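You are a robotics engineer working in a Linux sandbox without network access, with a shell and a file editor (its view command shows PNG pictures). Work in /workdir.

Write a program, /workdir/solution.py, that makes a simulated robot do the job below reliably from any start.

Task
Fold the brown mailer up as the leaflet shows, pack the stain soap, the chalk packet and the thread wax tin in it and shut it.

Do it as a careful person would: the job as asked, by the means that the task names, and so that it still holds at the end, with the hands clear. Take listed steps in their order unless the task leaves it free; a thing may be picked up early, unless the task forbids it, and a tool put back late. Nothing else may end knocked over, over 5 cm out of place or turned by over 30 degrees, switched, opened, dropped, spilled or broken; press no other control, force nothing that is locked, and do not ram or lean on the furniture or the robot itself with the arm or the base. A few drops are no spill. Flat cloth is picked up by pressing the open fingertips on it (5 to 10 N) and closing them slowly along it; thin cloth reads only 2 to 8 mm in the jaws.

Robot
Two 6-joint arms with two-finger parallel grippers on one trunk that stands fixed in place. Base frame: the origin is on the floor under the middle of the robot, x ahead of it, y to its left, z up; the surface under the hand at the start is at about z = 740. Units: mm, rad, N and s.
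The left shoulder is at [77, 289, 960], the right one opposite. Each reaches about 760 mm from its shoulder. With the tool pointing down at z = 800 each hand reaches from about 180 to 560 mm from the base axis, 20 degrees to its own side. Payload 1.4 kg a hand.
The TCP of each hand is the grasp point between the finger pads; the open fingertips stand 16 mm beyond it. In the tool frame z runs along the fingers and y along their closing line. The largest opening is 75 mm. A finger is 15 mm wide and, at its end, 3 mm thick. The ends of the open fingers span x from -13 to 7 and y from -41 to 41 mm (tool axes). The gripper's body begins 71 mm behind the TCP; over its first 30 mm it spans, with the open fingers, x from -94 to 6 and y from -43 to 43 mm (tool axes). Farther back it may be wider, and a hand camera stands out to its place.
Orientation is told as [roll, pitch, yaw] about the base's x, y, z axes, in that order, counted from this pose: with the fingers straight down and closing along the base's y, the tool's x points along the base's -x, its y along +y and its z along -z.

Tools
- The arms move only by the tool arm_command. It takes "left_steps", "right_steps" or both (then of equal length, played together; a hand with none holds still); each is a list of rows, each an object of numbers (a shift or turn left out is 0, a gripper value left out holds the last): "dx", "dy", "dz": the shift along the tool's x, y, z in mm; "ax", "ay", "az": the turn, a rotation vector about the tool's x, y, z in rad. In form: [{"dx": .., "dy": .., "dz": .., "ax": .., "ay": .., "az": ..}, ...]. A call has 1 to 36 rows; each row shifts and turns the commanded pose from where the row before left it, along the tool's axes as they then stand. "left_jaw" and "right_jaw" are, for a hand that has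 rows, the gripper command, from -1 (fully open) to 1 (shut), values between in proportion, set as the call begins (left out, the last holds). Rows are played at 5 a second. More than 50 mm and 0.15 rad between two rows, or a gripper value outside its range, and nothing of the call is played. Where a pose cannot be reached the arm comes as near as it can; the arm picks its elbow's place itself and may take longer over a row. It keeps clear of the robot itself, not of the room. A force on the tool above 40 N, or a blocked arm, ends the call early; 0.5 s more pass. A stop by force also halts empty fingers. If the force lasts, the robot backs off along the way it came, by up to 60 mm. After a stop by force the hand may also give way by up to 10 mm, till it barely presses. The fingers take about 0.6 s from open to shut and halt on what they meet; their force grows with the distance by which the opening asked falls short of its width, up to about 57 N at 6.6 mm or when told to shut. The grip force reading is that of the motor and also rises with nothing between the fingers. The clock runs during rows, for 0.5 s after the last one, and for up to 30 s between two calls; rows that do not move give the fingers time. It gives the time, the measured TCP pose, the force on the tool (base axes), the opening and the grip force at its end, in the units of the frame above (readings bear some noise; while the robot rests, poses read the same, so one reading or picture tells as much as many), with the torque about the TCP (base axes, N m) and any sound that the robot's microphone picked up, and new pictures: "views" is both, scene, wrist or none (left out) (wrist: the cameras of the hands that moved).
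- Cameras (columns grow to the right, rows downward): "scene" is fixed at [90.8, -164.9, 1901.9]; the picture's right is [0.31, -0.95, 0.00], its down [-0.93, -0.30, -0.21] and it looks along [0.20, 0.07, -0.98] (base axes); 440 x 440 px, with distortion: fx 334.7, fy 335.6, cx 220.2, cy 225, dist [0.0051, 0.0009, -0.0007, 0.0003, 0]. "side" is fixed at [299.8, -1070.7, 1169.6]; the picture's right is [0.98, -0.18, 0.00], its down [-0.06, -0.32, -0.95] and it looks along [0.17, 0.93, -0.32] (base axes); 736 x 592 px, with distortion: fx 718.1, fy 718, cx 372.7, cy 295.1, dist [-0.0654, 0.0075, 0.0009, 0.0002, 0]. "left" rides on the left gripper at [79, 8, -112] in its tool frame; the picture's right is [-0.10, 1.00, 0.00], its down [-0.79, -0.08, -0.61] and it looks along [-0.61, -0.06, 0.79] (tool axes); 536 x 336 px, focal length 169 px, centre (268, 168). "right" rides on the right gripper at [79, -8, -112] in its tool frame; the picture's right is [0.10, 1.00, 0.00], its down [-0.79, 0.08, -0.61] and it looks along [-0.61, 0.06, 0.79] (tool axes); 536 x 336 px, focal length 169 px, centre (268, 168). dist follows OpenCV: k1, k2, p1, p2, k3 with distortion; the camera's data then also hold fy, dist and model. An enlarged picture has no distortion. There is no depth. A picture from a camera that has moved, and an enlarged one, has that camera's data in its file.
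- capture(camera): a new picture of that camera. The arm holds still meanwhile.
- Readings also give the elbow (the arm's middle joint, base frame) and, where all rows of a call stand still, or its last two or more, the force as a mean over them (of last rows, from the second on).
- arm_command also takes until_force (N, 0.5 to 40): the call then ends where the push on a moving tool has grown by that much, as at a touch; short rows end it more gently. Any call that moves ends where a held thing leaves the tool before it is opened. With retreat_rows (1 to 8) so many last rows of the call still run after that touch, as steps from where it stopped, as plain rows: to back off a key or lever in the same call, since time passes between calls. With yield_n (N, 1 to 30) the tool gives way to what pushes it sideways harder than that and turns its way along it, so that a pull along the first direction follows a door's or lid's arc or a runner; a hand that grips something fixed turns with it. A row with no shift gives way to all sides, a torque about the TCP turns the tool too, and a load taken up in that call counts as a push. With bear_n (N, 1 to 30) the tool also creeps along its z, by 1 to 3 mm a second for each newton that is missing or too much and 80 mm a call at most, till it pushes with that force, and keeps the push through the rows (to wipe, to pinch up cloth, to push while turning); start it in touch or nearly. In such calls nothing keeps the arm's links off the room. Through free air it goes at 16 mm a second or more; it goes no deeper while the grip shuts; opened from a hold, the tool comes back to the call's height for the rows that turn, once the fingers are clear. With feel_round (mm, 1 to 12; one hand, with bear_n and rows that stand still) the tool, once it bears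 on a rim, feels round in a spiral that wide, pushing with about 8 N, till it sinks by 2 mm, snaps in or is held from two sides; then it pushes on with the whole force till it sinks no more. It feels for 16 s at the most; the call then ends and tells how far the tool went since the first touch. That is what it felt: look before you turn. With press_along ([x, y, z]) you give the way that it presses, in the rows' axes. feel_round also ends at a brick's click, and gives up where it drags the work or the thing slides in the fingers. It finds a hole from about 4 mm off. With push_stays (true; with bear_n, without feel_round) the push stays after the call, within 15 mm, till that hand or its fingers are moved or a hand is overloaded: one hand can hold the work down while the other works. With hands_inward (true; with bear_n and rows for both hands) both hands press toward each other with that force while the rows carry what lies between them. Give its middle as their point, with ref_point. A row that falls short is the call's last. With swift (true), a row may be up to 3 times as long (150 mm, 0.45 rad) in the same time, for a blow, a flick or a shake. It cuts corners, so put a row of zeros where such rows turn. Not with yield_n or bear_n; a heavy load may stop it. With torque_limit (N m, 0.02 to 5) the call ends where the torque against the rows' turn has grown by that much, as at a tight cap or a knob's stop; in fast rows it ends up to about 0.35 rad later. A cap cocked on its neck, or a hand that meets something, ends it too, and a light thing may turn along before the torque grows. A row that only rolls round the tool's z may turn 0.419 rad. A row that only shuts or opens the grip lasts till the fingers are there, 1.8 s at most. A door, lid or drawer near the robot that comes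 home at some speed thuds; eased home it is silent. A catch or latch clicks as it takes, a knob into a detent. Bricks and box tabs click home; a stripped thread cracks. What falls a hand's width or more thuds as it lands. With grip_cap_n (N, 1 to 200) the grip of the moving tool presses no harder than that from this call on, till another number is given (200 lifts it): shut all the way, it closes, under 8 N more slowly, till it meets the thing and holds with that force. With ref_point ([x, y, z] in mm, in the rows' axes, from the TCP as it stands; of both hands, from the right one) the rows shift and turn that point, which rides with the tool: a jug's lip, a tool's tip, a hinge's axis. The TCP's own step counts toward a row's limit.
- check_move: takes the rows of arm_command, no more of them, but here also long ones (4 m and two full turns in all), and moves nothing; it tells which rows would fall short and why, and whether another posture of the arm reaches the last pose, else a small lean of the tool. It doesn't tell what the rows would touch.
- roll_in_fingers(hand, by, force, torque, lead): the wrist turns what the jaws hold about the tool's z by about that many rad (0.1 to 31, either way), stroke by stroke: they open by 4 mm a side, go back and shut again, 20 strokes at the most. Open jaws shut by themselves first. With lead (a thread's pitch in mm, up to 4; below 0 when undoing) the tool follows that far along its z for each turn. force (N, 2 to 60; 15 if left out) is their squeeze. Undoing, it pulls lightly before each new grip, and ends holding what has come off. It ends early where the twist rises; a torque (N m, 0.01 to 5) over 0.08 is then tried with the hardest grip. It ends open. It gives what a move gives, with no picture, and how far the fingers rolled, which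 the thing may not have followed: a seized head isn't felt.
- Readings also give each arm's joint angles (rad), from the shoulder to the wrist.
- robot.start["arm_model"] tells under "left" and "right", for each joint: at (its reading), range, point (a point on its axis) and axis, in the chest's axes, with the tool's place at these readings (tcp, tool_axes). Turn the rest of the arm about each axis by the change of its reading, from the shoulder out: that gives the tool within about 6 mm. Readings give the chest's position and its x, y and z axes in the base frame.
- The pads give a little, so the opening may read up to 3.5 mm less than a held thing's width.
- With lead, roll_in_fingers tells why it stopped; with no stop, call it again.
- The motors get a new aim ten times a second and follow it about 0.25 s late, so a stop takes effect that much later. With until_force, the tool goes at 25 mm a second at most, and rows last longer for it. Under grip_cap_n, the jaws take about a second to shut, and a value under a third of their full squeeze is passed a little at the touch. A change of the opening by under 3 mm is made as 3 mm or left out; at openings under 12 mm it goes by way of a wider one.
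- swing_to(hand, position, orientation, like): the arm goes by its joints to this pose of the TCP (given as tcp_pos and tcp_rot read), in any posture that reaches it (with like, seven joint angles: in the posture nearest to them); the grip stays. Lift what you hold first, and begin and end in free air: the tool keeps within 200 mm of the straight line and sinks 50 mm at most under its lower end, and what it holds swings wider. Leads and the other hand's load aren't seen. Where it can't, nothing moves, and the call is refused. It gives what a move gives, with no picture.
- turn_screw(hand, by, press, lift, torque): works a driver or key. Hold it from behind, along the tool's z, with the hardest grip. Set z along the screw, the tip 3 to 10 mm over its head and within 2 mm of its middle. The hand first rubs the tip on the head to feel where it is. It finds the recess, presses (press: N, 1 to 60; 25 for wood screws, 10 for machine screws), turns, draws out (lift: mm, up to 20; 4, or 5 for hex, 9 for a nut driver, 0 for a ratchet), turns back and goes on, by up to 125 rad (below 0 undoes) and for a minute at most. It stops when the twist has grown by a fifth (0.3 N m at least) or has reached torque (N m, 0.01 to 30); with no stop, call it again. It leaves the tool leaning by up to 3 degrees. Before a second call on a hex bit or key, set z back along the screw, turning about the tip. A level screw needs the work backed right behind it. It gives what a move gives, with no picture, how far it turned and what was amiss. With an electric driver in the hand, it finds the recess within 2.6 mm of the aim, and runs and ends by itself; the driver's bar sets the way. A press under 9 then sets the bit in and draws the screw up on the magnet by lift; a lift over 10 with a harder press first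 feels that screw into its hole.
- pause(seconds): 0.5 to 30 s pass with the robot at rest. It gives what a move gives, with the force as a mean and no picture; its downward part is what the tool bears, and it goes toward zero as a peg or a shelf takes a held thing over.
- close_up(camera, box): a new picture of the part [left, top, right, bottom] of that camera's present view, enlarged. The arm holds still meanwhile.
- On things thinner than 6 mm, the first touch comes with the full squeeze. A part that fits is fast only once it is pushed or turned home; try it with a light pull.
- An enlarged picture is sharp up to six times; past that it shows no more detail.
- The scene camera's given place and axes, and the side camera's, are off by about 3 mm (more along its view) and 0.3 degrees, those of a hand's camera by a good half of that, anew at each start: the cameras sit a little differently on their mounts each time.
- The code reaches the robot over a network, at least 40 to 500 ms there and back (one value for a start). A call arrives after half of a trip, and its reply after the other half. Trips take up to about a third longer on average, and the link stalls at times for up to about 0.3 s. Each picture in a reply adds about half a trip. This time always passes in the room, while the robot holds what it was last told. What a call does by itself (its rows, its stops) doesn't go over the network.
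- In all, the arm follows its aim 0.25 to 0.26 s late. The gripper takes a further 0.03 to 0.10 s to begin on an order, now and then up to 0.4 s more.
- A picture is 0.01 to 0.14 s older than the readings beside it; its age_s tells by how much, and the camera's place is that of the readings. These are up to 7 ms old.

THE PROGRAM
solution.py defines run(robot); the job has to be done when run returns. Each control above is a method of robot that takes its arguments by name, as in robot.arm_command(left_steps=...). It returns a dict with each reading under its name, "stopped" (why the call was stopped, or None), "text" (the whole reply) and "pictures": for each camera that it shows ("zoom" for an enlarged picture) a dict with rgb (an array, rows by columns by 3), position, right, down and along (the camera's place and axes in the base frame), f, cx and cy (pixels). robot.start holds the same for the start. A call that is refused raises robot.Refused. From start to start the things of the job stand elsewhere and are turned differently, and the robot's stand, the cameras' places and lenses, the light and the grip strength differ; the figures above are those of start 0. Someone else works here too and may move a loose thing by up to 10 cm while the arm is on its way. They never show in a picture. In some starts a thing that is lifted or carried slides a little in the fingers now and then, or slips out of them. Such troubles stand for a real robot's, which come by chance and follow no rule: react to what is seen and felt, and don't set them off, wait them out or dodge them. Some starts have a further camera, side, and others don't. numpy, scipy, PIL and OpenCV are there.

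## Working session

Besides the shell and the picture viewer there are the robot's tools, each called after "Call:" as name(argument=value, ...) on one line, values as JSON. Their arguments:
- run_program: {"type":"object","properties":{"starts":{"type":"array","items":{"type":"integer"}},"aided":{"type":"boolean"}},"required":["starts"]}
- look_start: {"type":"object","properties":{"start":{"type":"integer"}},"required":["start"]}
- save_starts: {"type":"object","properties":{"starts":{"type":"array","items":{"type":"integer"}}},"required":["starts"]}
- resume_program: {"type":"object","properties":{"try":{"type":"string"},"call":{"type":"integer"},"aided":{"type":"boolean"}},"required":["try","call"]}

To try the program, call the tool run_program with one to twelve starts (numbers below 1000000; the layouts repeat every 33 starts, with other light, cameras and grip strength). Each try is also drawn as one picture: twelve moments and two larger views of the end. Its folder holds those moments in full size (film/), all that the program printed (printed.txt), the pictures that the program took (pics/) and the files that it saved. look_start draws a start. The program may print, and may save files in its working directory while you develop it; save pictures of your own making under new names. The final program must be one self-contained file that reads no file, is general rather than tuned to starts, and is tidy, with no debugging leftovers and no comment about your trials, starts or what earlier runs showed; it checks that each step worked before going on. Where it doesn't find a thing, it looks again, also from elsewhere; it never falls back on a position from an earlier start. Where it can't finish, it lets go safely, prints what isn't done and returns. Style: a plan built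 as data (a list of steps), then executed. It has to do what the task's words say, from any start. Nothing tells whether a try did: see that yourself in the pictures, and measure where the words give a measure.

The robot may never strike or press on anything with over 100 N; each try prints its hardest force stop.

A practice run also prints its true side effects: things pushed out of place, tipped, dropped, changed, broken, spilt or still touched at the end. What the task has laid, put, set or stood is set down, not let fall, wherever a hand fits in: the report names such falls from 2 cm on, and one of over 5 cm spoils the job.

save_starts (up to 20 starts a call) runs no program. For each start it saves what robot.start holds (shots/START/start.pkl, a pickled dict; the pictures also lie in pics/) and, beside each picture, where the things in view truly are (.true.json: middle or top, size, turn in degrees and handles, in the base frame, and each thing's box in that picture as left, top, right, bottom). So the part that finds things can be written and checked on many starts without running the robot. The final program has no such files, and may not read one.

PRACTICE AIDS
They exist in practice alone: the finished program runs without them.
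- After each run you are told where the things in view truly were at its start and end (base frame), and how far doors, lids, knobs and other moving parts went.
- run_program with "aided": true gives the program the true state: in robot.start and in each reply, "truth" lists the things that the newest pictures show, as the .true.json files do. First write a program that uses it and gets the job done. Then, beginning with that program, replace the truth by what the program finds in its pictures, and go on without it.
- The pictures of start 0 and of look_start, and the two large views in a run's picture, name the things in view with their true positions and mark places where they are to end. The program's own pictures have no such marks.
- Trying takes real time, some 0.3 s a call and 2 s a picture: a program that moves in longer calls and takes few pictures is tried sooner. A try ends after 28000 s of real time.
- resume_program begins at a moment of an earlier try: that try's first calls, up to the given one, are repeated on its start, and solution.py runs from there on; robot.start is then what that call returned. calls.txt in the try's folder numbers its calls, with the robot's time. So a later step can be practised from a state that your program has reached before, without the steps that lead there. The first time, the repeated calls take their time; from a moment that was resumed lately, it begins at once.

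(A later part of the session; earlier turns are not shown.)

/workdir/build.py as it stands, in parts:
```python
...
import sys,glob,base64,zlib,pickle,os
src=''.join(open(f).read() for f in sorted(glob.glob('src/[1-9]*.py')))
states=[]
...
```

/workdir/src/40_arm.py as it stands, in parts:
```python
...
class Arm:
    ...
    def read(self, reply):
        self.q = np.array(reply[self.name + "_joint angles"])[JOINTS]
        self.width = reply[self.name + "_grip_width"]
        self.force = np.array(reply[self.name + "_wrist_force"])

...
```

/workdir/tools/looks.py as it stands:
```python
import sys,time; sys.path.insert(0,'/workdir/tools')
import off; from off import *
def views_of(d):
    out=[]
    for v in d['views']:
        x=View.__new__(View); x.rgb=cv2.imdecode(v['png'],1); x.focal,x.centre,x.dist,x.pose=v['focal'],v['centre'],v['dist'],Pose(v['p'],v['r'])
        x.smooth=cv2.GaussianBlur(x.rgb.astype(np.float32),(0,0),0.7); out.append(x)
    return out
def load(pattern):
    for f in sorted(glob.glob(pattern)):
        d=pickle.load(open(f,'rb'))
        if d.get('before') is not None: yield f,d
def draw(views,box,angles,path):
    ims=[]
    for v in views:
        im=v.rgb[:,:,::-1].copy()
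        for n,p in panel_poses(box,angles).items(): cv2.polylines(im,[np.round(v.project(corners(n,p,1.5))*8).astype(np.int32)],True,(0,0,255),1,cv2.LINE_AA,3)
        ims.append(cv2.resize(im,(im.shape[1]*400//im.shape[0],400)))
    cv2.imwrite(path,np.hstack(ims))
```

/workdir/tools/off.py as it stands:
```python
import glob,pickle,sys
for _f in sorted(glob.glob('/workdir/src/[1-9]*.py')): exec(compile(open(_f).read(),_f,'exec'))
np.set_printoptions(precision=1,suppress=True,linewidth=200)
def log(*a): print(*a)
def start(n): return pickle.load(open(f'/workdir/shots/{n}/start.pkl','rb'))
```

```bash
cd /workdir && for R in runs/146_*; do echo == $R; grep -E "^\[[0-9]+\] (fold_|roll_|pack|clear_lane|shut_lid_r|crease)" $R/log.txt | sed -E 's/^\[([0-9]+)\] ([a-z_0-9]*):.*\| box ([-0-9]+ [-0-9]+ [-0-9]+) tilt [0-9]+ err ([-0-9.]+ [-0-9.]+ [-0-9.]+).*/\1 \2 \3 e \4/' | awk '{printf "%s:%s(%s,%s) %s,%s,%s | ", $1,substr($2,1,9),$3,$5,$7,$8,$9} END{print ""}' ; done; cat src/30_vision.py src/32_shape.py
```

```text
== runs/146_start149
168:crease_ba(426,-29) 4.3,-0.1,-0.1 | 185:crease_fr(412,-29) 4.2,0.3,-0.0 | 210:fold_fron(412,-29) 4.1,0.3,0.1 | 230:fold_back(413,-29) 4.4,-0.1,0.4 | 248:fold_ears(413,-89) 4.4,0.8,-0.3 | 303:fold_ears(413,-89) 3.9,0.3,-0.5 | 308:fold_ears(413,-89) 3.9,0.3,-0.5 | 340:fold_ears(413,-89) 3.9,0.4,-0.6 | 395:fold_ears(411,-89) 4.6,0.8,0.0 | 452:roll_side(412,-86) 6.6,0.1,0.2 | 504:roll_side(415,-88) 4.7,0.4,-0.3 | 505:pack_soap(415,-88) 4.7,0.6,-0.3 | 535:pack_soap(415,-88) 4.8,0.4,-0.3 | 536:pack_pack(415,-88) 4.8,0.4,-0.3 | 566:pack_pack(415,-88) 4.8,0.4,-0.3 | 567:pack_tin(415,-88) 4.8,0.4,-0.3 | 597:pack_tin(415,-88) 4.7,0.7,-0.3 | 600:clear_lan(415,-88) 4.5,0.6,-0.3 | 622:clear_lan(415,-88) 4.6,0.3,-0.4 | 661:fold_wing(410,-87) 3.7,-0.4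,-0.3 | 700:fold_wing(404,-88) -8.0,0.1,0.3 | 777:shut_lid_(404,-87) 2.9,0.2,-0.6 | 782:shut_lid_(404,-87) 2.8,0.1,-0.6 | 839:shut_lid_(415,-82) 2.6,-0.3,0.3 | 844:shut_lid_(415,-82) 2.5,-0.2,0.3 | 901:shut_lid_(428,-74) 3.1,-0.6,-0.2 | 906:shut_lid_(428,-74) 3.1,-0.5,-0.1 | 961:shut_lid_(441,-67) 3.6,0.1,0.2 | 966:shut_lid_(441,-67) 3.6,0.1,0.2 | 1021:shut_lid_(443,-66) 3.0,-0.1,-0.1 | 
== runs/146_start182
217:crease_ba(433,-27) 1.4,-9.9,-0.4 | 234:crease_fr(418,-27) 1.2,-9.0,-0.3 | 259:fold_fron(418,-27) 1.3,-9.1,-0.2 | 279:fold_back(419,-27) 1.7,-9.7,0.2 | 297:fold_ears(412,-89) -21.2,-8.6,-0.9 | 302:fold_ears(412,-89) -20.9,-8.5,-0.9 | 355:fold_ears(397,-95) 1.6,-8.7,-0.5 | 410:fold_ears(396,-96) 1.5,-8.8,0.2 | 442:fold_ears(394,-95) 1.9,-8.7,0.0 | 447:fold_ears(394,-95) 1.8,-8.9,0.0 | 478:fold_ears(395,-95) 1.6,-9.4,0.0 | 554:roll_side(392,-90) 0.8,-9.3,-0.2 | 606:roll_side(389,-92) 1.8,-9.1,-0.4 | 609:pack_soap(389,-92) 1.8,-8.8,-0.4 | 641:pack_soap(389,-92) 1.8,-8.8,-0.4 | 644:pack_pack(389,-92) 1.8,-8.8,-0.4 | 664:pack_pack(389,-92) 1.8,-8.8,-0.5 | 668:pack_pack(389,-92) 1.9,-8.8,-0.5 | 700:pack_pack(389,-92) 1.8,-8.8,-0.5 | 703:pack_tin(389,-92) 1.8,-8.8,-0.5 | 735:pack_tin(389,-92) 1.8,-8.7,-0.5 | 738:clear_lan(389,-92) 1.8,-8.7,-0.5 | 777:fold_wing(388,-92) 0.3,-9.3,-0.3 | 795:fold_wing(406,-91) -14.4,-9.0,0.2 | 800:fold_wing(406,-91) -14.5,-9.2,0.2 | 840:fold_wing(387,-91) 1.8,-9.0,0.0 | 858:shut_lid_(406,-91) 2.0,-8.8,0.0 | 936:shut_lid_(406,-90) -0.4,-8.7,-0.5 | 
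== runs/146_start215
170:crease_ba(427,-27) 1.8,-5.2,0.1 | 187:crease_fr(413,-27) 2.0,-2.8,0.4 | 212:fold_fron(413,-26) 2.1,-3.3,-0.5 | 232:fold_back(414,-26) 2.0,-3.2,-0.3 | 250:fold_ears(409,-89) 2.5,-3.4,-0.2 | 304:fold_ears(409,-89) 2.0,-2.7,-0.4 | 359:fold_ears(405,-88) 2.8,-2.8,-0.2 | 417:roll_side(405,-84) 4.1,-4.3,0.4 | 469:roll_side(400,-87) 3.7,-3.4,-0.2 | 470:pack_soap(400,-87) 3.8,-3.2,-0.3 | 500:pack_soap(400,-87) 3.8,-3.2,-0.3 | 501:pack_pack(400,-87) 3.8,-3.2,-0.3 | 531:pack_pack(400,-87) 3.8,-3.2,-0.3 | 532:pack_tin(400,-87) 3.8,-3.2,-0.3 | 562:pack_tin(400,-87) 3.6,-2.9,-0.3 | 565:clear_lan(400,-87) -7.9,-3.2,-1.6 | 604:fold_wing(386,-88) 1.9,-3.5,-0.0 | 643:fold_wing(376,-89) -0.8,-2.9,0.1 | 661:shut_lid_(399,-91) -6.3,-3.4,0.4 | 738:shut_lid_(402,-89) 1.3,-3.0,0.2 | 743:shut_lid_(402,-89) 1.3,-3.0,0.3 | 800:shut_lid_(409,-85) 0.6,-3.3,-0.4 | 805:shut_lid_(409,-85) 0.6,-3.2,-0.4 | 862:shut_lid_(417,-81) 1.3,-3.6,0.3 | 867:shut_lid_(417,-81) 1.3,-3.6,0.3 | 922:shut_lid_(428,-75) 0.5,-3.5,-0.2 | 927:shut_lid_(428,-75) 0.5,-3.5,-0.2 | 982:shut_lid_(436,-71) 0.8,-3.6,0.3 | 987:shut_lid_(436,-71) 0.7,-3.8,0.3 | 1042:shut_lid_(439,-68) 1.8,-3.0,-0.4 | 
== runs/146_start248
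170:crease_ba(436,-28) -0.1,0.8,-0.2 | 187:crease_fr(423,-28) -1.8,1.9,-0.1 | 212:fold_fron(423,-28) -1.6,2.3,0.0 | 232:fold_back(423,-28) -0.2,3.1,0.1 | 250:fold_ears(412,-89) -0.5,1.9,-0.5 | 304:fold_ears(411,-90) -0.6,2.1,-0.1 | 358:fold_ears(410,-89) -0.6,2.2,-0.6 | 417:roll_side(407,-87) -18.2,1.3,-3.1 | 431:roll_side(414,-89) -24.3,1.1,-0.8 | 449:roll_side(412,-89) -22.4,1.4,-1.2 | 463:roll_side(416,-91) -18.6,3.4,-4.6 | 481:roll_side(410,-90) -20.6,1.6,-0.4 | 495:roll_side(417,-92) -18.8,3.5,-4.4 | 513:roll_side(410,-90) -20.7,1.3,-0.5 | 527:roll_side(408,-94) -10.3,2.4,-2.7 | 611:roll_side(401,-98) -15.4,3.4,-0.4 | 629:pack_soap(407,-90) -17.4,2.3,-0.6 | 632:pack_soap(407,-90) -17.6,2.3,-0.5 | 664:pack_soap(407,-90) -17.6,2.1,-0.5 | 667:pack_pack(407,-90) -17.7,2.1,-0.5 | 699:pack_pack(399,-91) -10.8,2.0,0.3 | 703:pack_tin(399,-91) -10.8,2.0,0.2 | 735:pack_tin(399,-91) -10.7,2.2,0.2 | 738:clear_lan(399,-91) -10.8,2.1,0.2 | 777:fold_wing(385,-90) -0.5,1.4,-0.2 | 795:fold_wing(401,-91) -11.9,2.2,0.1 | 834:fold_wing(388,-90) -0.3,2.2,-0.4 | 912:shut_lid_(388,-90) -0.3,1.5,-0.2 | 917:shut_lid_(388,-90) -0.3,1.6,-0.2 | 944:shut_lid_(388,-90) -0.4,2.4,-0.2 | 949:shut_lid_(388,-90) -0.4,2.4,-0.2 | 976:shut_lid_(388,-90) -0.4,2.1,-0.1 | 981:shut_lid_(388,-90) -0.4,2.1,-0.1 | 1008:shut_lid_(388,-90) -0.2,1.9,-0.1 | 1013:shut_lid_(388,-90) -0.2,1.9,-0.1 | 1040:shut_lid_(388,-90) -0.3,1.7,-0.1 | 1045:shut_lid_(388,-90) -0.3,1.7,-0.1 | 1072:shut_lid_(388,-90) -0.3,2.4,-0.0 | 
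== runs/146_start281
179:crease_ba(432,-27) 2.4,-1.6,-0.3 | 196:crease_fr(417,-27) 1.7,-1.9,-0.2 | 221:fold_fron(417,-27) 1.6,-2.1,-0.1 | 241:fold_back(418,-27) 0.8,-4.7,0.8 | 259:fold_ears(421,-89) 1.8,-1.7,-0.3 | 313:fold_ears(419,-90) 2.4,-1.5,0.2 | 368:fold_ears(417,-89) 2.4,-1.0,0.0 | 425:roll_side(418,-86) 1.9,-1.3,-0.4 | 477:roll_side(416,-89) 2.3,-1.3,0.0 | 480:pack_soap(416,-89) 2.4,-1.3,-0.0 | 512:pack_soap(416,-89) 2.5,-1.5,-0.0 | 515:pack_pack(416,-89) 2.5,-1.5,-0.0 | 547:pack_pack(416,-89) 2.5,-1.5,-0.0 | 550:pack_tin(416,-89) 2.5,-1.5,-0.0 | 582:pack_tin(416,-89) 2.4,-1.3,-0.0 | 585:clear_lan(416,-89) 2.4,-1.3,0.0 | 624:fold_wing(412,-88) 1.3,-1.5,-0.1 | 663:fold_wing(407,-89) 1.7,-1.8,0.1 | 741:shut_lid_(408,-88) 0.8,-1.5,-0.4 | 
== runs/146_start314
170:crease_ba(434,-28) -1.0,-7.5,0.0 | 187:crease_fr(420,-28) -1.4,-7.3,0.1 | 212:fold_fron(420,-28) -1.5,-7.1,0.2 | 232:fold_back(421,-27) -2.5,-8.7,-0.0 | 250:fold_ears(423,-89) -1.4,-6.5,-0.5 | 304:fold_ears(422,-90) -1.0,-6.1,0.3 | 359:fold_ears(418,-88) -1.1,-6.4,-0.1 | 364:fold_ears(418,-88) -1.1,-6.5,-0.1 | 367:fold_ears(418,-88) -1.1,-6.4,-0.1 | 425:roll_side(428,-88) -1.5,-6.9,-0.2 | 497:roll_side(430,-86) -1.0,-7.1,-0.3 | 536:roll_side(414,-79) -1.0,-7.5,-0.0 | 554:roll_side(417,-90) -0.8,-6.6,-0.3 | 573:roll_side(403,-83) -0.6,-6.6,-0.1 | 629:roll_side(407,-81) -1.3,-6.6,0.2 | 647:roll_side(420,-90) -0.9,-6.9,-0.3 | 724:roll_side(420,-93) -1.3,-6.4,0.2 | 725:pack_soap(420,-93) -1.2,-6.2,0.2 | 755:pack_soap(420,-93) -1.1,-6.2,0.2 | 756:pack_pack(420,-93) -1.1,-6.2,0.2 | 786:pack_pack(420,-93) -1.1,-6.2,0.2 | 787:pack_tin(420,-93) -1.1,-6.2,0.2 | 817:pack_tin(420,-93) -1.2,-7.0,0.2 | 820:clear_lan(420,-93) -1.4,-7.1,0.2 | 859:fold_wing(415,-93) -1.3,-6.6,0.5 | 898:fold_wing(412,-92) -1.4,-7.2,-0.5 | 976:shut_lid_(412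,-92) -2.2,-6.0,-0.1 | 


# ---------------------------------------------------------------- pictures

class View:
    """A picture with its camera."""

    def __init__(self, picture, pose=None):
        self.rgb = picture["rgb"]
        self.focal = vec(picture["f"], picture.get("fy", picture["f"]))
        self.centre = vec(picture["cx"], picture["cy"]) - 0.5
        self.dist = picture.get("dist")
        u, _, v = np.linalg.svd(np.array([picture[k] for k in ("right", "down", "along")], float).T)
        self.pose = pose or Pose(picture["position"], u @ v)
        self.smooth = cv2.GaussianBlur(self.rgb.astype(np.float32), (0, 0), 0.7)

    def project(self, points, pose=None):
        d = (pose or self.pose).inverse()(points)
        xy = d[..., :2] / np.maximum(d[..., 2:], 1)
        if self.dist is not None:
            k1, k2, p1, p2, k3 = self.dist
            x, y = xy[..., 0], xy[..., 1]
            r2 = np.minimum(x * x + y * y, 2)
            k = 1 + k1 * r2 + k2 * r2 ** 2 + k3 * r2 ** 3
            xy = np.stack([x * k + 2 * p1 * x * y + p2 * (r2 + 2 * x * x),
                           y * k + p1 * (r2 + 2 * y * y) + 2 * p2 * x * y], -1)
        return xy * self.focal + self.centre

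    def inside(self, uv, margin=4):
        h, w = self.rgb.shape[:2]
        return ((uv > margin) & (uv < vec(w, h) - 1 - margin)).all(-1)

    def sample(self, uv, image=None):
        uv = uv.astype(np.float32)
        return cv2.remap(self.smooth if image is None else image, uv[..., 0], uv[..., 1], cv2.INTER_LINEAR)


def chroma(rgb):
    """Log ratios of red and of blue to green."""
    logs = np.log(rgb + 4.0)
    return logs[..., 0] - logs[..., 1], logs[..., 2] - logs[..., 1]


def is_card(rgb):
    red, blue = chroma(rgb)
    glare = np.clip((rgb[..., 1] - 200) / 400, 0, 0.11)
    return (red > -0.03) & (red < 0.36) & (blue < glare - 0.12) & (blue > -0.6) & (rgb[..., 1] > 28)


def is_cloth(rgb):
    red, blue = chroma(rgb)
    return (red < -0.25) & (blue < -0.1) & (red < blue)


class TableMap:
    """A picture laid out on a level plane; rows run along x and columns along y."""

    def __init__(self, view, height, cell, low=(60, -760), high=(1000, 760)):
        self.cell, self.low = cell, vec(*low)
        xs, ys = np.meshgrid(*(np.arange(a, b, cell) for a, b in zip(low, high)), indexing="ij")
        self.points = np.stack([xs, ys, np.full_like(xs, height)], -1).astype(float)
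        uv = view.project(self.points)
        self.rgb, self.seen = view.sample(uv), view.inside(uv, 1)

    def cells(self, points):
        """(column, row) of points."""
        return ((np.asarray(points)[..., :2] - self.low) / self.cell)[..., ::-1]


def corners(name, pose, height):
    return pose([(x, y, height) for x, y in PANELS[name][3]])


def search_mailer(view, near, angles, turning, reach):
    """The mailer's rough pose, within so many degrees and mm of another, and by what share card outweighs cloth there."""
    plan, eye = TableMap(view, TABLE + CARD, 5.0, near.p[:2] - 375 - reach, near.p[:2] + 376 + reach), view.pose.p
    evidence = (plan.seen * (is_card(plan.rgb) - 1.0 * is_cloth(plan.rgb))).astype(np.float32)
    best = (-np.inf, None, 0)
    for yaw in near.yaw + np.arange(-turning, turning + 1, 4):
        shape = np.zeros((151, 151), np.uint8)
        for name, pose in panel_poses(on_table(*near.p[:2], yaw), angles).items():
            rays = corners(name, pose, CARD) - eye
            shadow = eye + rays * (TABLE + CARD - eye[2]) / rays[:, 2:]
            cv2.fillPoly(shape, [np.round((plan.cells(shadow) - reach / plan.cell) * 16).astype(np.int32)], 1, shift=4)
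        template = 2.0 * shape - cv2.dilate(shape, np.ones((9, 9), np.uint8))
        _, score, _, (col, row) = cv2.minMaxLoc(cv2.matchTemplate(evidence, template.astype(np.float32), cv2.TM_CCORR))
        if score > best[0]:
            share = evidence[row:row + 151, col:col + 151][shape > 0].mean()
            best = (score, on_table(*plan.points[row + 75, col + 75, :2], yaw), share)
    return best[1:]


def image_normals(view, points, normals, tangents):
    uv = view.project(points)
    t = view.project(points + tangents) - uv
    n = np.stack([-t[:, 1], t[:, 0]], 1) / (np.linalg.norm(t, axis=1)[:, None] + 1e-9)
    return uv, n * np.sign(((view.project(points + normals) - uv) * n).sum(1))[:, None]


def peak_offsets(strength, steps):
    """Place and height of each row's peak."""
    i = np.clip(strength.argmax(1), 1, strength.shape[1] - 2)
    a, b, c = (strength[np.arange(len(i)), i + k] for k in (-1, 0, 1))
    return steps[i] + (steps[1] - steps[0]) * np.clip(0.5 * (a - c) / np.minimum(a - 2 * b + c, -1e-3), -1, 1), b


def fit_to_blank(view, blank, reach, spread=(15, 0.1)):
    """Move the view's camera till the flat blank's rim lies on its picture.

    Returns the number of rim points that agree and the information matrix of the camera's pose.
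    """
    points, normals = blank(BLANK_RIM[0]), BLANK_RIM[1] @ blank.r.T
    start, scale = view.pose, np.repeat(spread, 3)
    for span in [r for r in (25, 18, 12, 8, 5, 3, 2, 2) if r <= reach]:
        uv, n = image_normals(view, points, normals, np.cross(normals, Z))
        steps = np.arange(-span - 3, span + 3.01, 0.5)
        profile = view.sample(uv[:, None] + steps[None, :, None] * n[:, None])
        border = is_card(profile[:, :-12]) & is_cloth(profile[:, 12:])
        offset, height = peak_offsets((profile[:, 5:-7, 0] - profile[:, 7:-5, 0]) * border, steps[6:-6])
        ok = (height > 5) & view.inside(uv) & (view.pose.inverse()(points)[:, 2] > 20)
        found = (uv + offset[:, None] * n)[ok]

        def misses(twist):
            pose = view.pose.nudged(twist)
            return np.r_[((view.project(points[ok], pose) - found) * n[ok]).sum(1), start.twist_to(pose) / scale]

        fit = least_squares(misses, np.zeros(6), loss="cauchy", f_scale=max(0.4, span / 5),
                            x_scale=np.repeat((300, 1), 3))
        view.pose = view.pose.nudged(fit.x)
    return int((np.abs(fit.fun[:-6]) < 0.6).sum()), fit.jac.T @ fit.jac


RIMS = {name: rim_samples(panel[3], 5) for name, panel in PANELS.items()}


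def silhouette(view, poses):
    mask = np.zeros(view.rgb.shape[:2], np.uint8)
    for name, pose in poses.items():
        for height in (0, CARD / 2, CARD):
            uv = np.clip(view.project(corners(name, pose, height)), -4000, 4000)
            cv2.fillPoly(mask, [np.round(uv * 16).astype(np.int32)], 1, shift=4)
    return mask


def outline_points(view, poses):
    """The points of the panels' rims that bound the mailer's picture: panel -> (points, picture normals)."""
    mask, found = silhouette(view, poses), {}
    for name, (points, normals) in RIMS.items():
        pose = poses[name]
        uv, n = image_normals(view, pose(points), normals @ pose.r.T, np.cross(normals, Z) @ pose.r.T)
        upper = view.project(pose(points + CARD * Z))
        top = ((upper - uv) * n).sum(1) > 0
        uv = np.where(top[:, None], upper, uv)
        free = view.inside(uv) & ~view.sample(uv[:, None] + vec(2.5, 5)[:, None] * n[:, None], mask).any(1)
        if free.any():
            found[name] = ((points + top[:, None] * CARD * Z)[free], n[free])
    return found


def border_offsets(view, uv, n, span):
    """How far along the normals card meets cloth, and where it does so at all."""
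    steps = np.arange(-span - 3, span + 3.01, 0.5)
    profile = view.sample(uv[:, None] + steps[None, :, None] * n[:, None])
    border = is_card(profile[:, :-12]) & is_cloth(profile[:, 12:])
    offset, height = peak_offsets((profile[:, 5:-7, 0] - profile[:, 7:-5, 0]) * border, steps[6:-6])
    return offset, (height > 5) & view.inside(uv)


def fit_mailer(view, box, angles, loose):
    """The pose near the given one at which the mailer's outline lies on the picture, its loose creases giving way."""
    def state(x):
        return on_table(*x[:3]), {**angles, **dict(zip(loose, x[3:]))}

    x = first = np.r_[box.p[:2], box.yaw, [angles.get(name, 0) for name in loose]]
    for span in (18, 12, 8, 5, 3, 2):
        rim = outline_points(view, panel_poses(*state(x)))
        n = np.concatenate([normals for _, normals in rim.values()])

        def places(x):
            poses = panel_poses(*state(x))
            return view.project(np.concatenate([poses[name](points) for name, (points, _) in rim.items()]))

        uv = places(x)
        offset, ok = border_offsets(view, uv, n, span)
        found = uv + offset[:, None] * n
        fit = least_squares(lambda x: np.r_[((places(x) - found) * n).sum(1)[ok], (x - first) / 20], x,
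                            loss="cauchy", f_scale=max(0.5, span / 5), max_nfev=8)
        x = fit.x
    return state(x)[0]


class Witness:
    """Judges how well a shape of the mailer explains one picture: by card and cloth, and by the panels' edges.

    The edges of a panel that is seen edge-on fall on one line, so they count for less.
    """

    FLAT = np.zeros((500, 520), np.int8) - 1
    for number, panel in enumerate(PANELS.values()):
        cv2.fillPoly(FLAT, [np.round(np.array(panel[3]) + (260, 160)).astype(np.int32)], number)
    OWNER = np.concatenate([np.full(len(points[::2]), i) for i, (points, _) in enumerate(RIMS.values())])
    POINTS, NORMALS = (np.concatenate([rim[k][::2] for rim in RIMS.values()]) for k in (0, 1))

    def __init__(self, view, box, slack=3):
        self.view = view
        pixel = view.pose.inverse()(box.p + 50 * Z)[2] / view.focal[0]
        cloth = is_cloth(view.smooth)
        table = cv2.morphologyEx(cloth.astype(np.uint8), cv2.MORPH_OPEN, np.ones((5, 5)))
        if table.any():
            cv2.fillConvexPoly(table, cv2.convexHull(cv2.findNonZero(table)), 1)
        self.region = (table * is_card(view.smooth) - 1.0 * cloth).astype(np.float32) * pixel ** 2
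        light = np.log(cv2.GaussianBlur(view.smooth[..., 0], (0, 0), 0.5 / pixel) + 30)
        dx, dy = (cv2.Sobel(light, cv2.CV_32F, *order, scale=1 / 8 / pixel) for order in ((1, 0), (0, 1)))
        self.edges = []
        for angle in np.arange(12) * np.pi / 12:
            across, lengthwise = (np.abs(dx * np.cos(a) + dy * np.sin(a)) for a in (angle, angle + np.pi / 2))
            strength = np.clip((across - 0.5 * lengthwise) / 0.06, 0, 1).astype(np.float32)
            wide = cv2.dilate(strength, np.ones((int(slack / pixel) // 2 * 2 + 1,) * 2))
            self.edges.append(cv2.GaussianBlur(wide, (0, 0), slack / pixel / 2))
        self.edges = np.array(self.edges)

    def score(self, poses):
        view = self.view
        p, r = np.array([pose.p for pose in poses.values()]), np.array([pose.r for pose in poses.values()])
        points = np.einsum("nij,nj->ni", r[self.OWNER], self.POINTS + CARD / 2 * Z) + p[self.OWNER]
        tangents = np.einsum("nij,nj->ni", r[self.OWNER], np.cross(self.NORMALS, Z))
        eye = (view.pose.p - p)[:, None] @ r
        rays = (points - view.pose.p) @ r
        t = (CARD / 2 - eye[..., 2]) / (rays[..., 2] + 1e-9)
        cells = np.clip(eye[..., :2] + t[..., None] * rays[..., :2] + (260, 160), 0, (519, 499)).astype(int)
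        hidden = ((self.FLAT[cells[..., 1], cells[..., 0]] == np.arange(len(p))[:, None]) & (t > 0) & (t < 0.994)).any(0)
        uv = view.project(points)
        seen = view.inside(uv) & ~hidden
        du, dv = (view.project(points + tangents) - uv)[seen].T
        across = np.round(np.arctan2(du, -dv) * 12 / np.pi).astype(int) % 12
        edges = self.edges[across, *np.round(uv[seen]).astype(int).T[::-1]]
        own = rays[self.OWNER, np.arange(len(points))][seen]
        weights = np.minimum(1, 0.25 + 4 * np.abs(own[:, 2]) / np.linalg.norm(own, axis=1))
        return (edges - 0.45) @ weights + self.region[silhouette(view, poses) > 0].sum() / 150


def merit(witnesses, box, angles, expected):
    """How well a pose and a shape explain the pictures; of equally good shapes, the one nearest to the expected wins."""
    poses = panel_poses(box, angles)
    return sum(w.score(poses) for w in witnesses) - sum(min(abs(angles[n] - expected[n]), 40) for n in PANELS) / 12


def possible(angles, name):
    """Whether a crease can stand at its angle: only what is lifted off the table can bend backwards."""
    parent = PANELS[name][0]
    lifted = name in ("lid", "tuck") or "ear" in name and angles[parent] > 45
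    return (-36 if lifted else -3) <= angles[name] <= 120 and angles["floor"] <= max(angles["back"], 0) + 3


def fit_creases(witnesses, box, angles, expected, loose):
    """The angles of the loose creases that best explain the pictures."""
    turns = [{"floor": 1, "back": 1}] * ("floor" in loose) + [{name: 1} for name in loose]
    turns += [{PANELS[name][0]: 1, name: -1} for name in loose if PANELS[name][0] in loose]
    for steps in (np.arange(-120, 121, 5), np.arange(-15, 16, 2.5), np.arange(-3, 4)):
        for turning in turns:
            trials = [{**angles, **{n: angles[n] + step * sign for n, sign in turning.items()}} for step in steps]
            angles = max((t for t in trials if all(possible(t, n) for n in turning)),
                         key=lambda t: merit(witnesses, box, t, expected), default=angles)
    return angles


def fit_shape(views, boxes, expected, loose):
    """The mailer's pose and shape, from the best of several first guesses at its pose. The overhead view comes first."""
    witnesses, fits = [Witness(view, boxes[0]) for view in views], []
    for box in boxes:
        angles = expected
        for _ in range(3):
            angles, before = fit_creases(witnesses, box, angles, expected, loose), box
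            box = fit_mailer(views[0], before, angles, loose)
            if apart(box, before) < 2:
                break
        fits.append((box, angles))
    return max(fits, key=lambda fit: merit(witnesses, *fit, expected))
```

```bash
cd /workdir && ls -lt tools | head -30; grep -l "look_" tools/*.py | head; nproc; ls runs/14[36]*/look_*.pkl | wc -l; cat src/35_find.py
```

```text
total 424
-rwxr-xr-x 1 agent agent    140 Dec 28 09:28 drop.sh
-rw-r--r-- 1 agent agent   1174 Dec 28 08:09 inbox2.py
-rw-r--r-- 1 agent agent   1147 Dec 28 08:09 inbox.py
-rw-r--r-- 1 agent agent    956 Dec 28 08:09 margins.py
-rw-r--r-- 1 agent agent   3030 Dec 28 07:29 evalfit.py
-rw-r--r-- 1 agent agent   1220 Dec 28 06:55 lowpath.py
-rw-r--r-- 1 agent agent    768 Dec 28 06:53 one.py
-rw-r--r-- 1 agent agent    537 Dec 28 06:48 share.py
-rw-r--r-- 1 agent agent   1207 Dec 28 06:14 bounds.py
-rw-r--r-- 1 agent agent    883 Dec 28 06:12 cover.py
-rw-r--r-- 1 agent agent    758 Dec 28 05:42 ear.py
-rw-r--r-- 1 agent agent   1900 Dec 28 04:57 dry.py
-rw-r--r-- 1 agent agent    753 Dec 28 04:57 ck.py
-rw-r--r-- 1 agent agent    329 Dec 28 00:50 sub.py
-rw-r--r-- 1 agent agent    844 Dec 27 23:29 o8.py
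-rw-r--r-- 1 agent agent   1001 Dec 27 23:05 o7.py
-rw-r--r-- 1 agent agent    893 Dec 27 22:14 looks.py
-rw-r--r-- 1 agent agent    778 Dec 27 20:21 watch.py
-rw-r--r-- 1 agent agent    857 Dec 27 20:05 t_table.py
-rw-r--r-- 1 agent agent    940 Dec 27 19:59 leaf.py
-rw-r--r-- 1 agent agent    280 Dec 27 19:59 off.py
-rw-r--r-- 1 agent agent    848 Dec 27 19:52 t_items.py
-rw-r--r-- 1 agent agent   1159 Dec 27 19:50 o6.py
-rw-r--r-- 1 agent agent   1112 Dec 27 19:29 o5.py
-rw-r--r-- 1 agent agent    805 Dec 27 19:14 t1.py
-rw-r--r-- 1 agent agent    956 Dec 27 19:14 o4.py
-rw-r--r-- 1 agent agent   1270 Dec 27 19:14 o3.py
-rw-r--r-- 1 agent agent   1284 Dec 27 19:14 o2.py
-rw-r--r-- 1 agent agent   1295 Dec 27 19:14 o1.py
tools/inbox.py
tools/inbox2.py
tools/o8.py
2
793


def item_from_outline(item, hull, eye):
    """The pose of a thing whose picture, laid on the plane of its top, has this outline; and the error in size."""
    yaw = cv2.minAreaRect(hull.astype(np.float32))[2]
    spread = (eye[2] - TABLE) / (eye[2] - TABLE - item.height)
    fits = []
    for yaw in (yaw, yaw + 90):
        middle, error = np.zeros(2), 0
        for axis, size in zip(turn(Z, yaw)[:2, :2].T, (item.length, item.width)):
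            low, high, foot = (hull @ axis).min(), (hull @ axis).max(), eye[:2] @ axis
            if foot < low:
                place, low = high - size / 2, foot + (low - foot) * spread
            elif foot > high:
                place, high = low + size / 2, foot + (high - foot) * spread
            else:
                place = (low + high) / 2
            middle, error = middle + place * axis, error + (high - low - size) ** 2
        fits.append((on_table(*middle, yaw), np.sqrt(error)))
    return min(fits, key=lambda fit: fit[1])


def find_item(view, item, low, high, tolerance=16):
    """The pose of a thing that lies flat between two corners, or None."""
    plan = TableMap(view, TABLE + item.height, 1.0, low, high)
    red, blue = chroma(plan.rgb)
    mask = (red > item.red[0]) & (red < item.red[1]) & (blue > item.blue[0]) & (blue < item.blue[1]) & plan.seen
    mask = cv2.morphologyEx(mask.astype(np.uint8), cv2.MORPH_OPEN, np.ones((5, 5), np.uint8))
    mask = cv2.morphologyEx(mask, cv2.MORPH_CLOSE, np.ones((11, 11), np.uint8))
    white = (np.abs(red) < 0.1) & (np.abs(blue) < 0.12) & (plan.rgb[..., 1] > 140)
    found = [(None, tolerance)]
    for contour in cv2.findContours(mask, cv2.RETR_EXTERNAL, cv2.CHAIN_APPROX_SIMPLE)[0]:
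        hull = cv2.convexHull(contour)
        ring = np.zeros_like(mask)
        if cv2.contourArea(hull) > 900 and white[cv2.polylines(ring, [hull], True, 1, 14) > mask].mean() < 0.35:
            found.append(item_from_outline(item, hull[:, 0, ::-1] + plan.low, view.pose.p))
    return min(found, key=lambda fit: fit[1])[0]


class Table:
    """The cloth's extent as far as it is seen, and each place's distance from the robot's column and the things at the back."""

    SIZE = (705, 1200)

    def __init__(self, view, blank):
        self.plan = plan = TableMap(view, TABLE, 5.0, (-100, -800), (1100, 800))
        cloth = is_cloth(plan.rgb) & plan.seen
        xs, ys = plan.points[cloth.sum(1) > 25, 0, 0], plan.points[0, cloth.sum(0) > 25, 1]
        if not (len(xs) and len(ys)):
            raise Failed("the table is not in the picture")
        self.low, self.high = vec(xs[0], ys[0]), vec(xs[-1], ys[-1])
        card = cv2.dilate(view.sample(view.project(plan.points), silhouette(view, panel_poses(blank, {}))), np.ones((7, 7))) > 0
        behind = (plan.points[..., 0] > self.low[0] + 330) & (self.inset(plan.points) > 10)
        taken = cv2.morphologyEx((plan.seen & behind & ~cloth & ~card).astype(np.uint8), cv2.MORPH_OPEN, np.ones((4, 4)))
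        _, labels, stats, _ = cv2.connectedComponentsWithStats(taken)
        taken = (taken > 0) & (stats[labels, cv2.CC_STAT_AREA] * plan.cell ** 2 > 6000)
        taken |= np.linalg.norm(plan.points[..., :2], axis=-1) < 100
        self.distances = cv2.distanceTransform((~taken).astype(np.uint8), cv2.DIST_L2, 5) * plan.cell

    def search(self, view, item):
        """Look for a thing wherever the table may reach and the camera sees it steeply enough."""
        foot, reach = view.pose.p[:2], 1.2 * (view.pose.p[2] - TABLE)
        low, high = np.minimum(self.low, self.high - self.SIZE), np.maximum(self.high, self.low + self.SIZE)
        return find_item(view, item, np.maximum(low, foot - reach), np.minimum(high, foot + reach))

    def inset(self, points):
        """How far points lie inside the table's edges."""
        return np.minimum(points[..., :2] - self.low, self.high - points[..., :2]).min(-1)

    def room(self, points):
        cells = np.clip(np.round(self.plan.cells(points)), 0, np.array(self.distances.shape[::-1]) - 1).astype(int)
        return self.distances[cells[..., 1], cells[..., 0]]
```

```bash
cd /workdir && cat tools/evalfit.py; cat tools/one.py; cat > tools/tape.py <<'E'
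import sys,glob,pickle
exec(''.join(open(f).read() for f in sorted(glob.glob('src/[1-9]*.py'))))
rows=[]
for R in sorted(glob.glob('runs/146_*'))+sorted(glob.glob('runs/143_*')):
    fs=sorted(glob.glob(R+'/look_*.pkl'))
    ds=[pickle.load(open(f,'rb')) for f in fs]
    ds=[d for d in ds if d['tag'].startswith('fold_wing_l')]
    if not ds: continue
    d=ds[0]; v=d['views'][0]; rgb=cv2.imdecode(v['png'],1)
    rgb=cv2.resize(rgb,(330,330),interpolation=cv2.INTER_AREA)
    cv2.putText(rgb,R[-7:],(5,15),0,0.5,(255,255,255))
    rows.append(rgb[:,:,::-1])
while len(rows)%6: rows.append(rows[0]*0)
cv2.imwrite('v/a.png',np.vstack([np.hstack(rows[i:i+6]) for i in range(0,len(rows),6)]))
E
python3 tools/tape.py
```

```text
import sys,time,re; sys.path.insert(0,'/workdir/tools')
from looks import *
import off
from multiprocessing import Pool
cv2.setNumThreads(1)
def variant(floor,gain):
    def score(self, poses):
        view = self.view
        p, r = np.array([pose.p for pose in poses.values()]), np.array([pose.r for pose in poses.values()])
        points = np.einsum("nij,nj->ni", r[self.OWNER], self.POINTS + CARD / 2 * Z) + p[self.OWNER]
        tangents = np.einsum("nij,nj->ni", r[self.OWNER], np.cross(self.NORMALS, Z))
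        eye = (view.pose.p - p)[:, None] @ r
        rays = (points - view.pose.p) @ r
        t = (CARD / 2 - eye[..., 2]) / (rays[..., 2] + 1e-9)
        cells = np.clip(eye[..., :2] + t[..., None] * rays[..., :2] + (260, 160), 0, (519, 499)).astype(int)
        hidden = ((self.FLAT[cells[..., 1], cells[..., 0]] == np.arange(len(p))[:, None]) & (t > 0) & (t < 0.994)).any(0)
        uv = view.project(points)
        seen = view.inside(uv) & ~hidden
        du, dv = (view.project(points + tangents) - uv)[seen].T
        across = np.round(np.arctan2(du, -dv) * 12 / np.pi).astype(int) % 12
        edges = self.edges[across, *np.round(uv[seen]).astype(int).T[::-1]]
        own = rays[self.OWNER, np.arange(len(points))][seen]
        w = np.minimum(1, floor + gain * np.abs(own[:, 2]) / np.linalg.norm(own, axis=1))
        return (edges - 0.45) @ w + self.region[silhouette(view, poses) > 0].sum() / 150
    return score
VARS={'old':(1,0),'a':(0.25,4)}
def job(f):
    d=pickle.load(open(f,'rb')); views=views_of(d); exp=d['before'][2]; cre=d['before'][3]
    lat=[h for h in HANDS if exp[h+' outer']>80]; exp=dict(exp)
    locked=[f"{h} {n}" for h in lat for n in ("top","inner","front ear","back ear")]
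    for h in lat: exp.update(dict.fromkeys((*locked,f"{h} outer","front","back"),90),floor=0)
    watched=[n for n in (('lid',) if lat else ('floor','front','back','lid')) if exp[n]]; watched+=[n for n in PANELS if 'ear' in n and PANELS[n][0] in watched]
    loose=[n for n in PANELS if n in (*cre,*watched) and n not in locked]
    box=on_table(*d['box'][0][:2],d['box'][1]); out={}
    for k,v in VARS.items():
        Witness.score=variant(*v)
        b,s=fit_shape(views,[box],exp,loose)
        out[k]={n:(round(s[n]),round(d['angles'][n])) for n in loose if n in d['angles']}
    return f,d['tag'],out
if __name__=='__main__':
    fs=[f for pat in sys.argv[2:] for f,d in load(pat) if re.match(sys.argv[1],d['tag']) and len(d['views'])==3 and d['angles']]
    print(len(fs),flush=True); t=time.time()
    with Pool(2) as P: R=P.map(job,fs,1)
    pickle.dump(R,open('v/evalfit.pkl','wb'))
    for k in VARS:
        E=[(abs(a-b),n,f) for f,_,o in R for n,(a,b) in o[k].items()]
        print(k,'n',len(E),'mean',np.mean([e[0] for e in E]).round(2),'>6',sum(e[0]>6 for e in E),'>10',sum(e[0]>10 for e in E),'>25',sum(e[0]>25 for e in E))
        for f,tag,o in R:
            bad={n:v for n,v in o[k].items() if abs(v[0]-v[1])>8}
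            if bad: print('   ',f[5:],tag,bad)
    print(time.time()-t)
import sys; sys.path.insert(0,'/workdir/tools')
from looks import *
d=pickle.load(open(sys.argv[1],'rb')); views=views_of(d)
box=on_table(*d['box'][0][:2],d['box'][1]); print(d['before'][3]); print({k:v for k,v in d['before'][2].items() if v}); print({k:v for k,v in d['shape'].items() if v}); print({k:round(v) for k,v in d['angles'].items() if abs(v)>1})
draw(views,box,d['shape'],'v/a.png')
W=[Witness(v,box) for v in views]; exp=d['before'][2]
true={**d['shape'],**{k:v for k,v in d['angles'].items() if k in d['before'][3]}}
for nm,s in (('fit',d['shape']),('true',true)): print(nm,[round(w.score(panel_poses(box,s)),1) for w in W],merit(W,box,s,exp))
draw(views,box,true,'v/b.png')
cv2.imwrite('v/a.png',np.vstack([cv2.imread('v/a.png'),cv2.imread('v/b.png')]))
```

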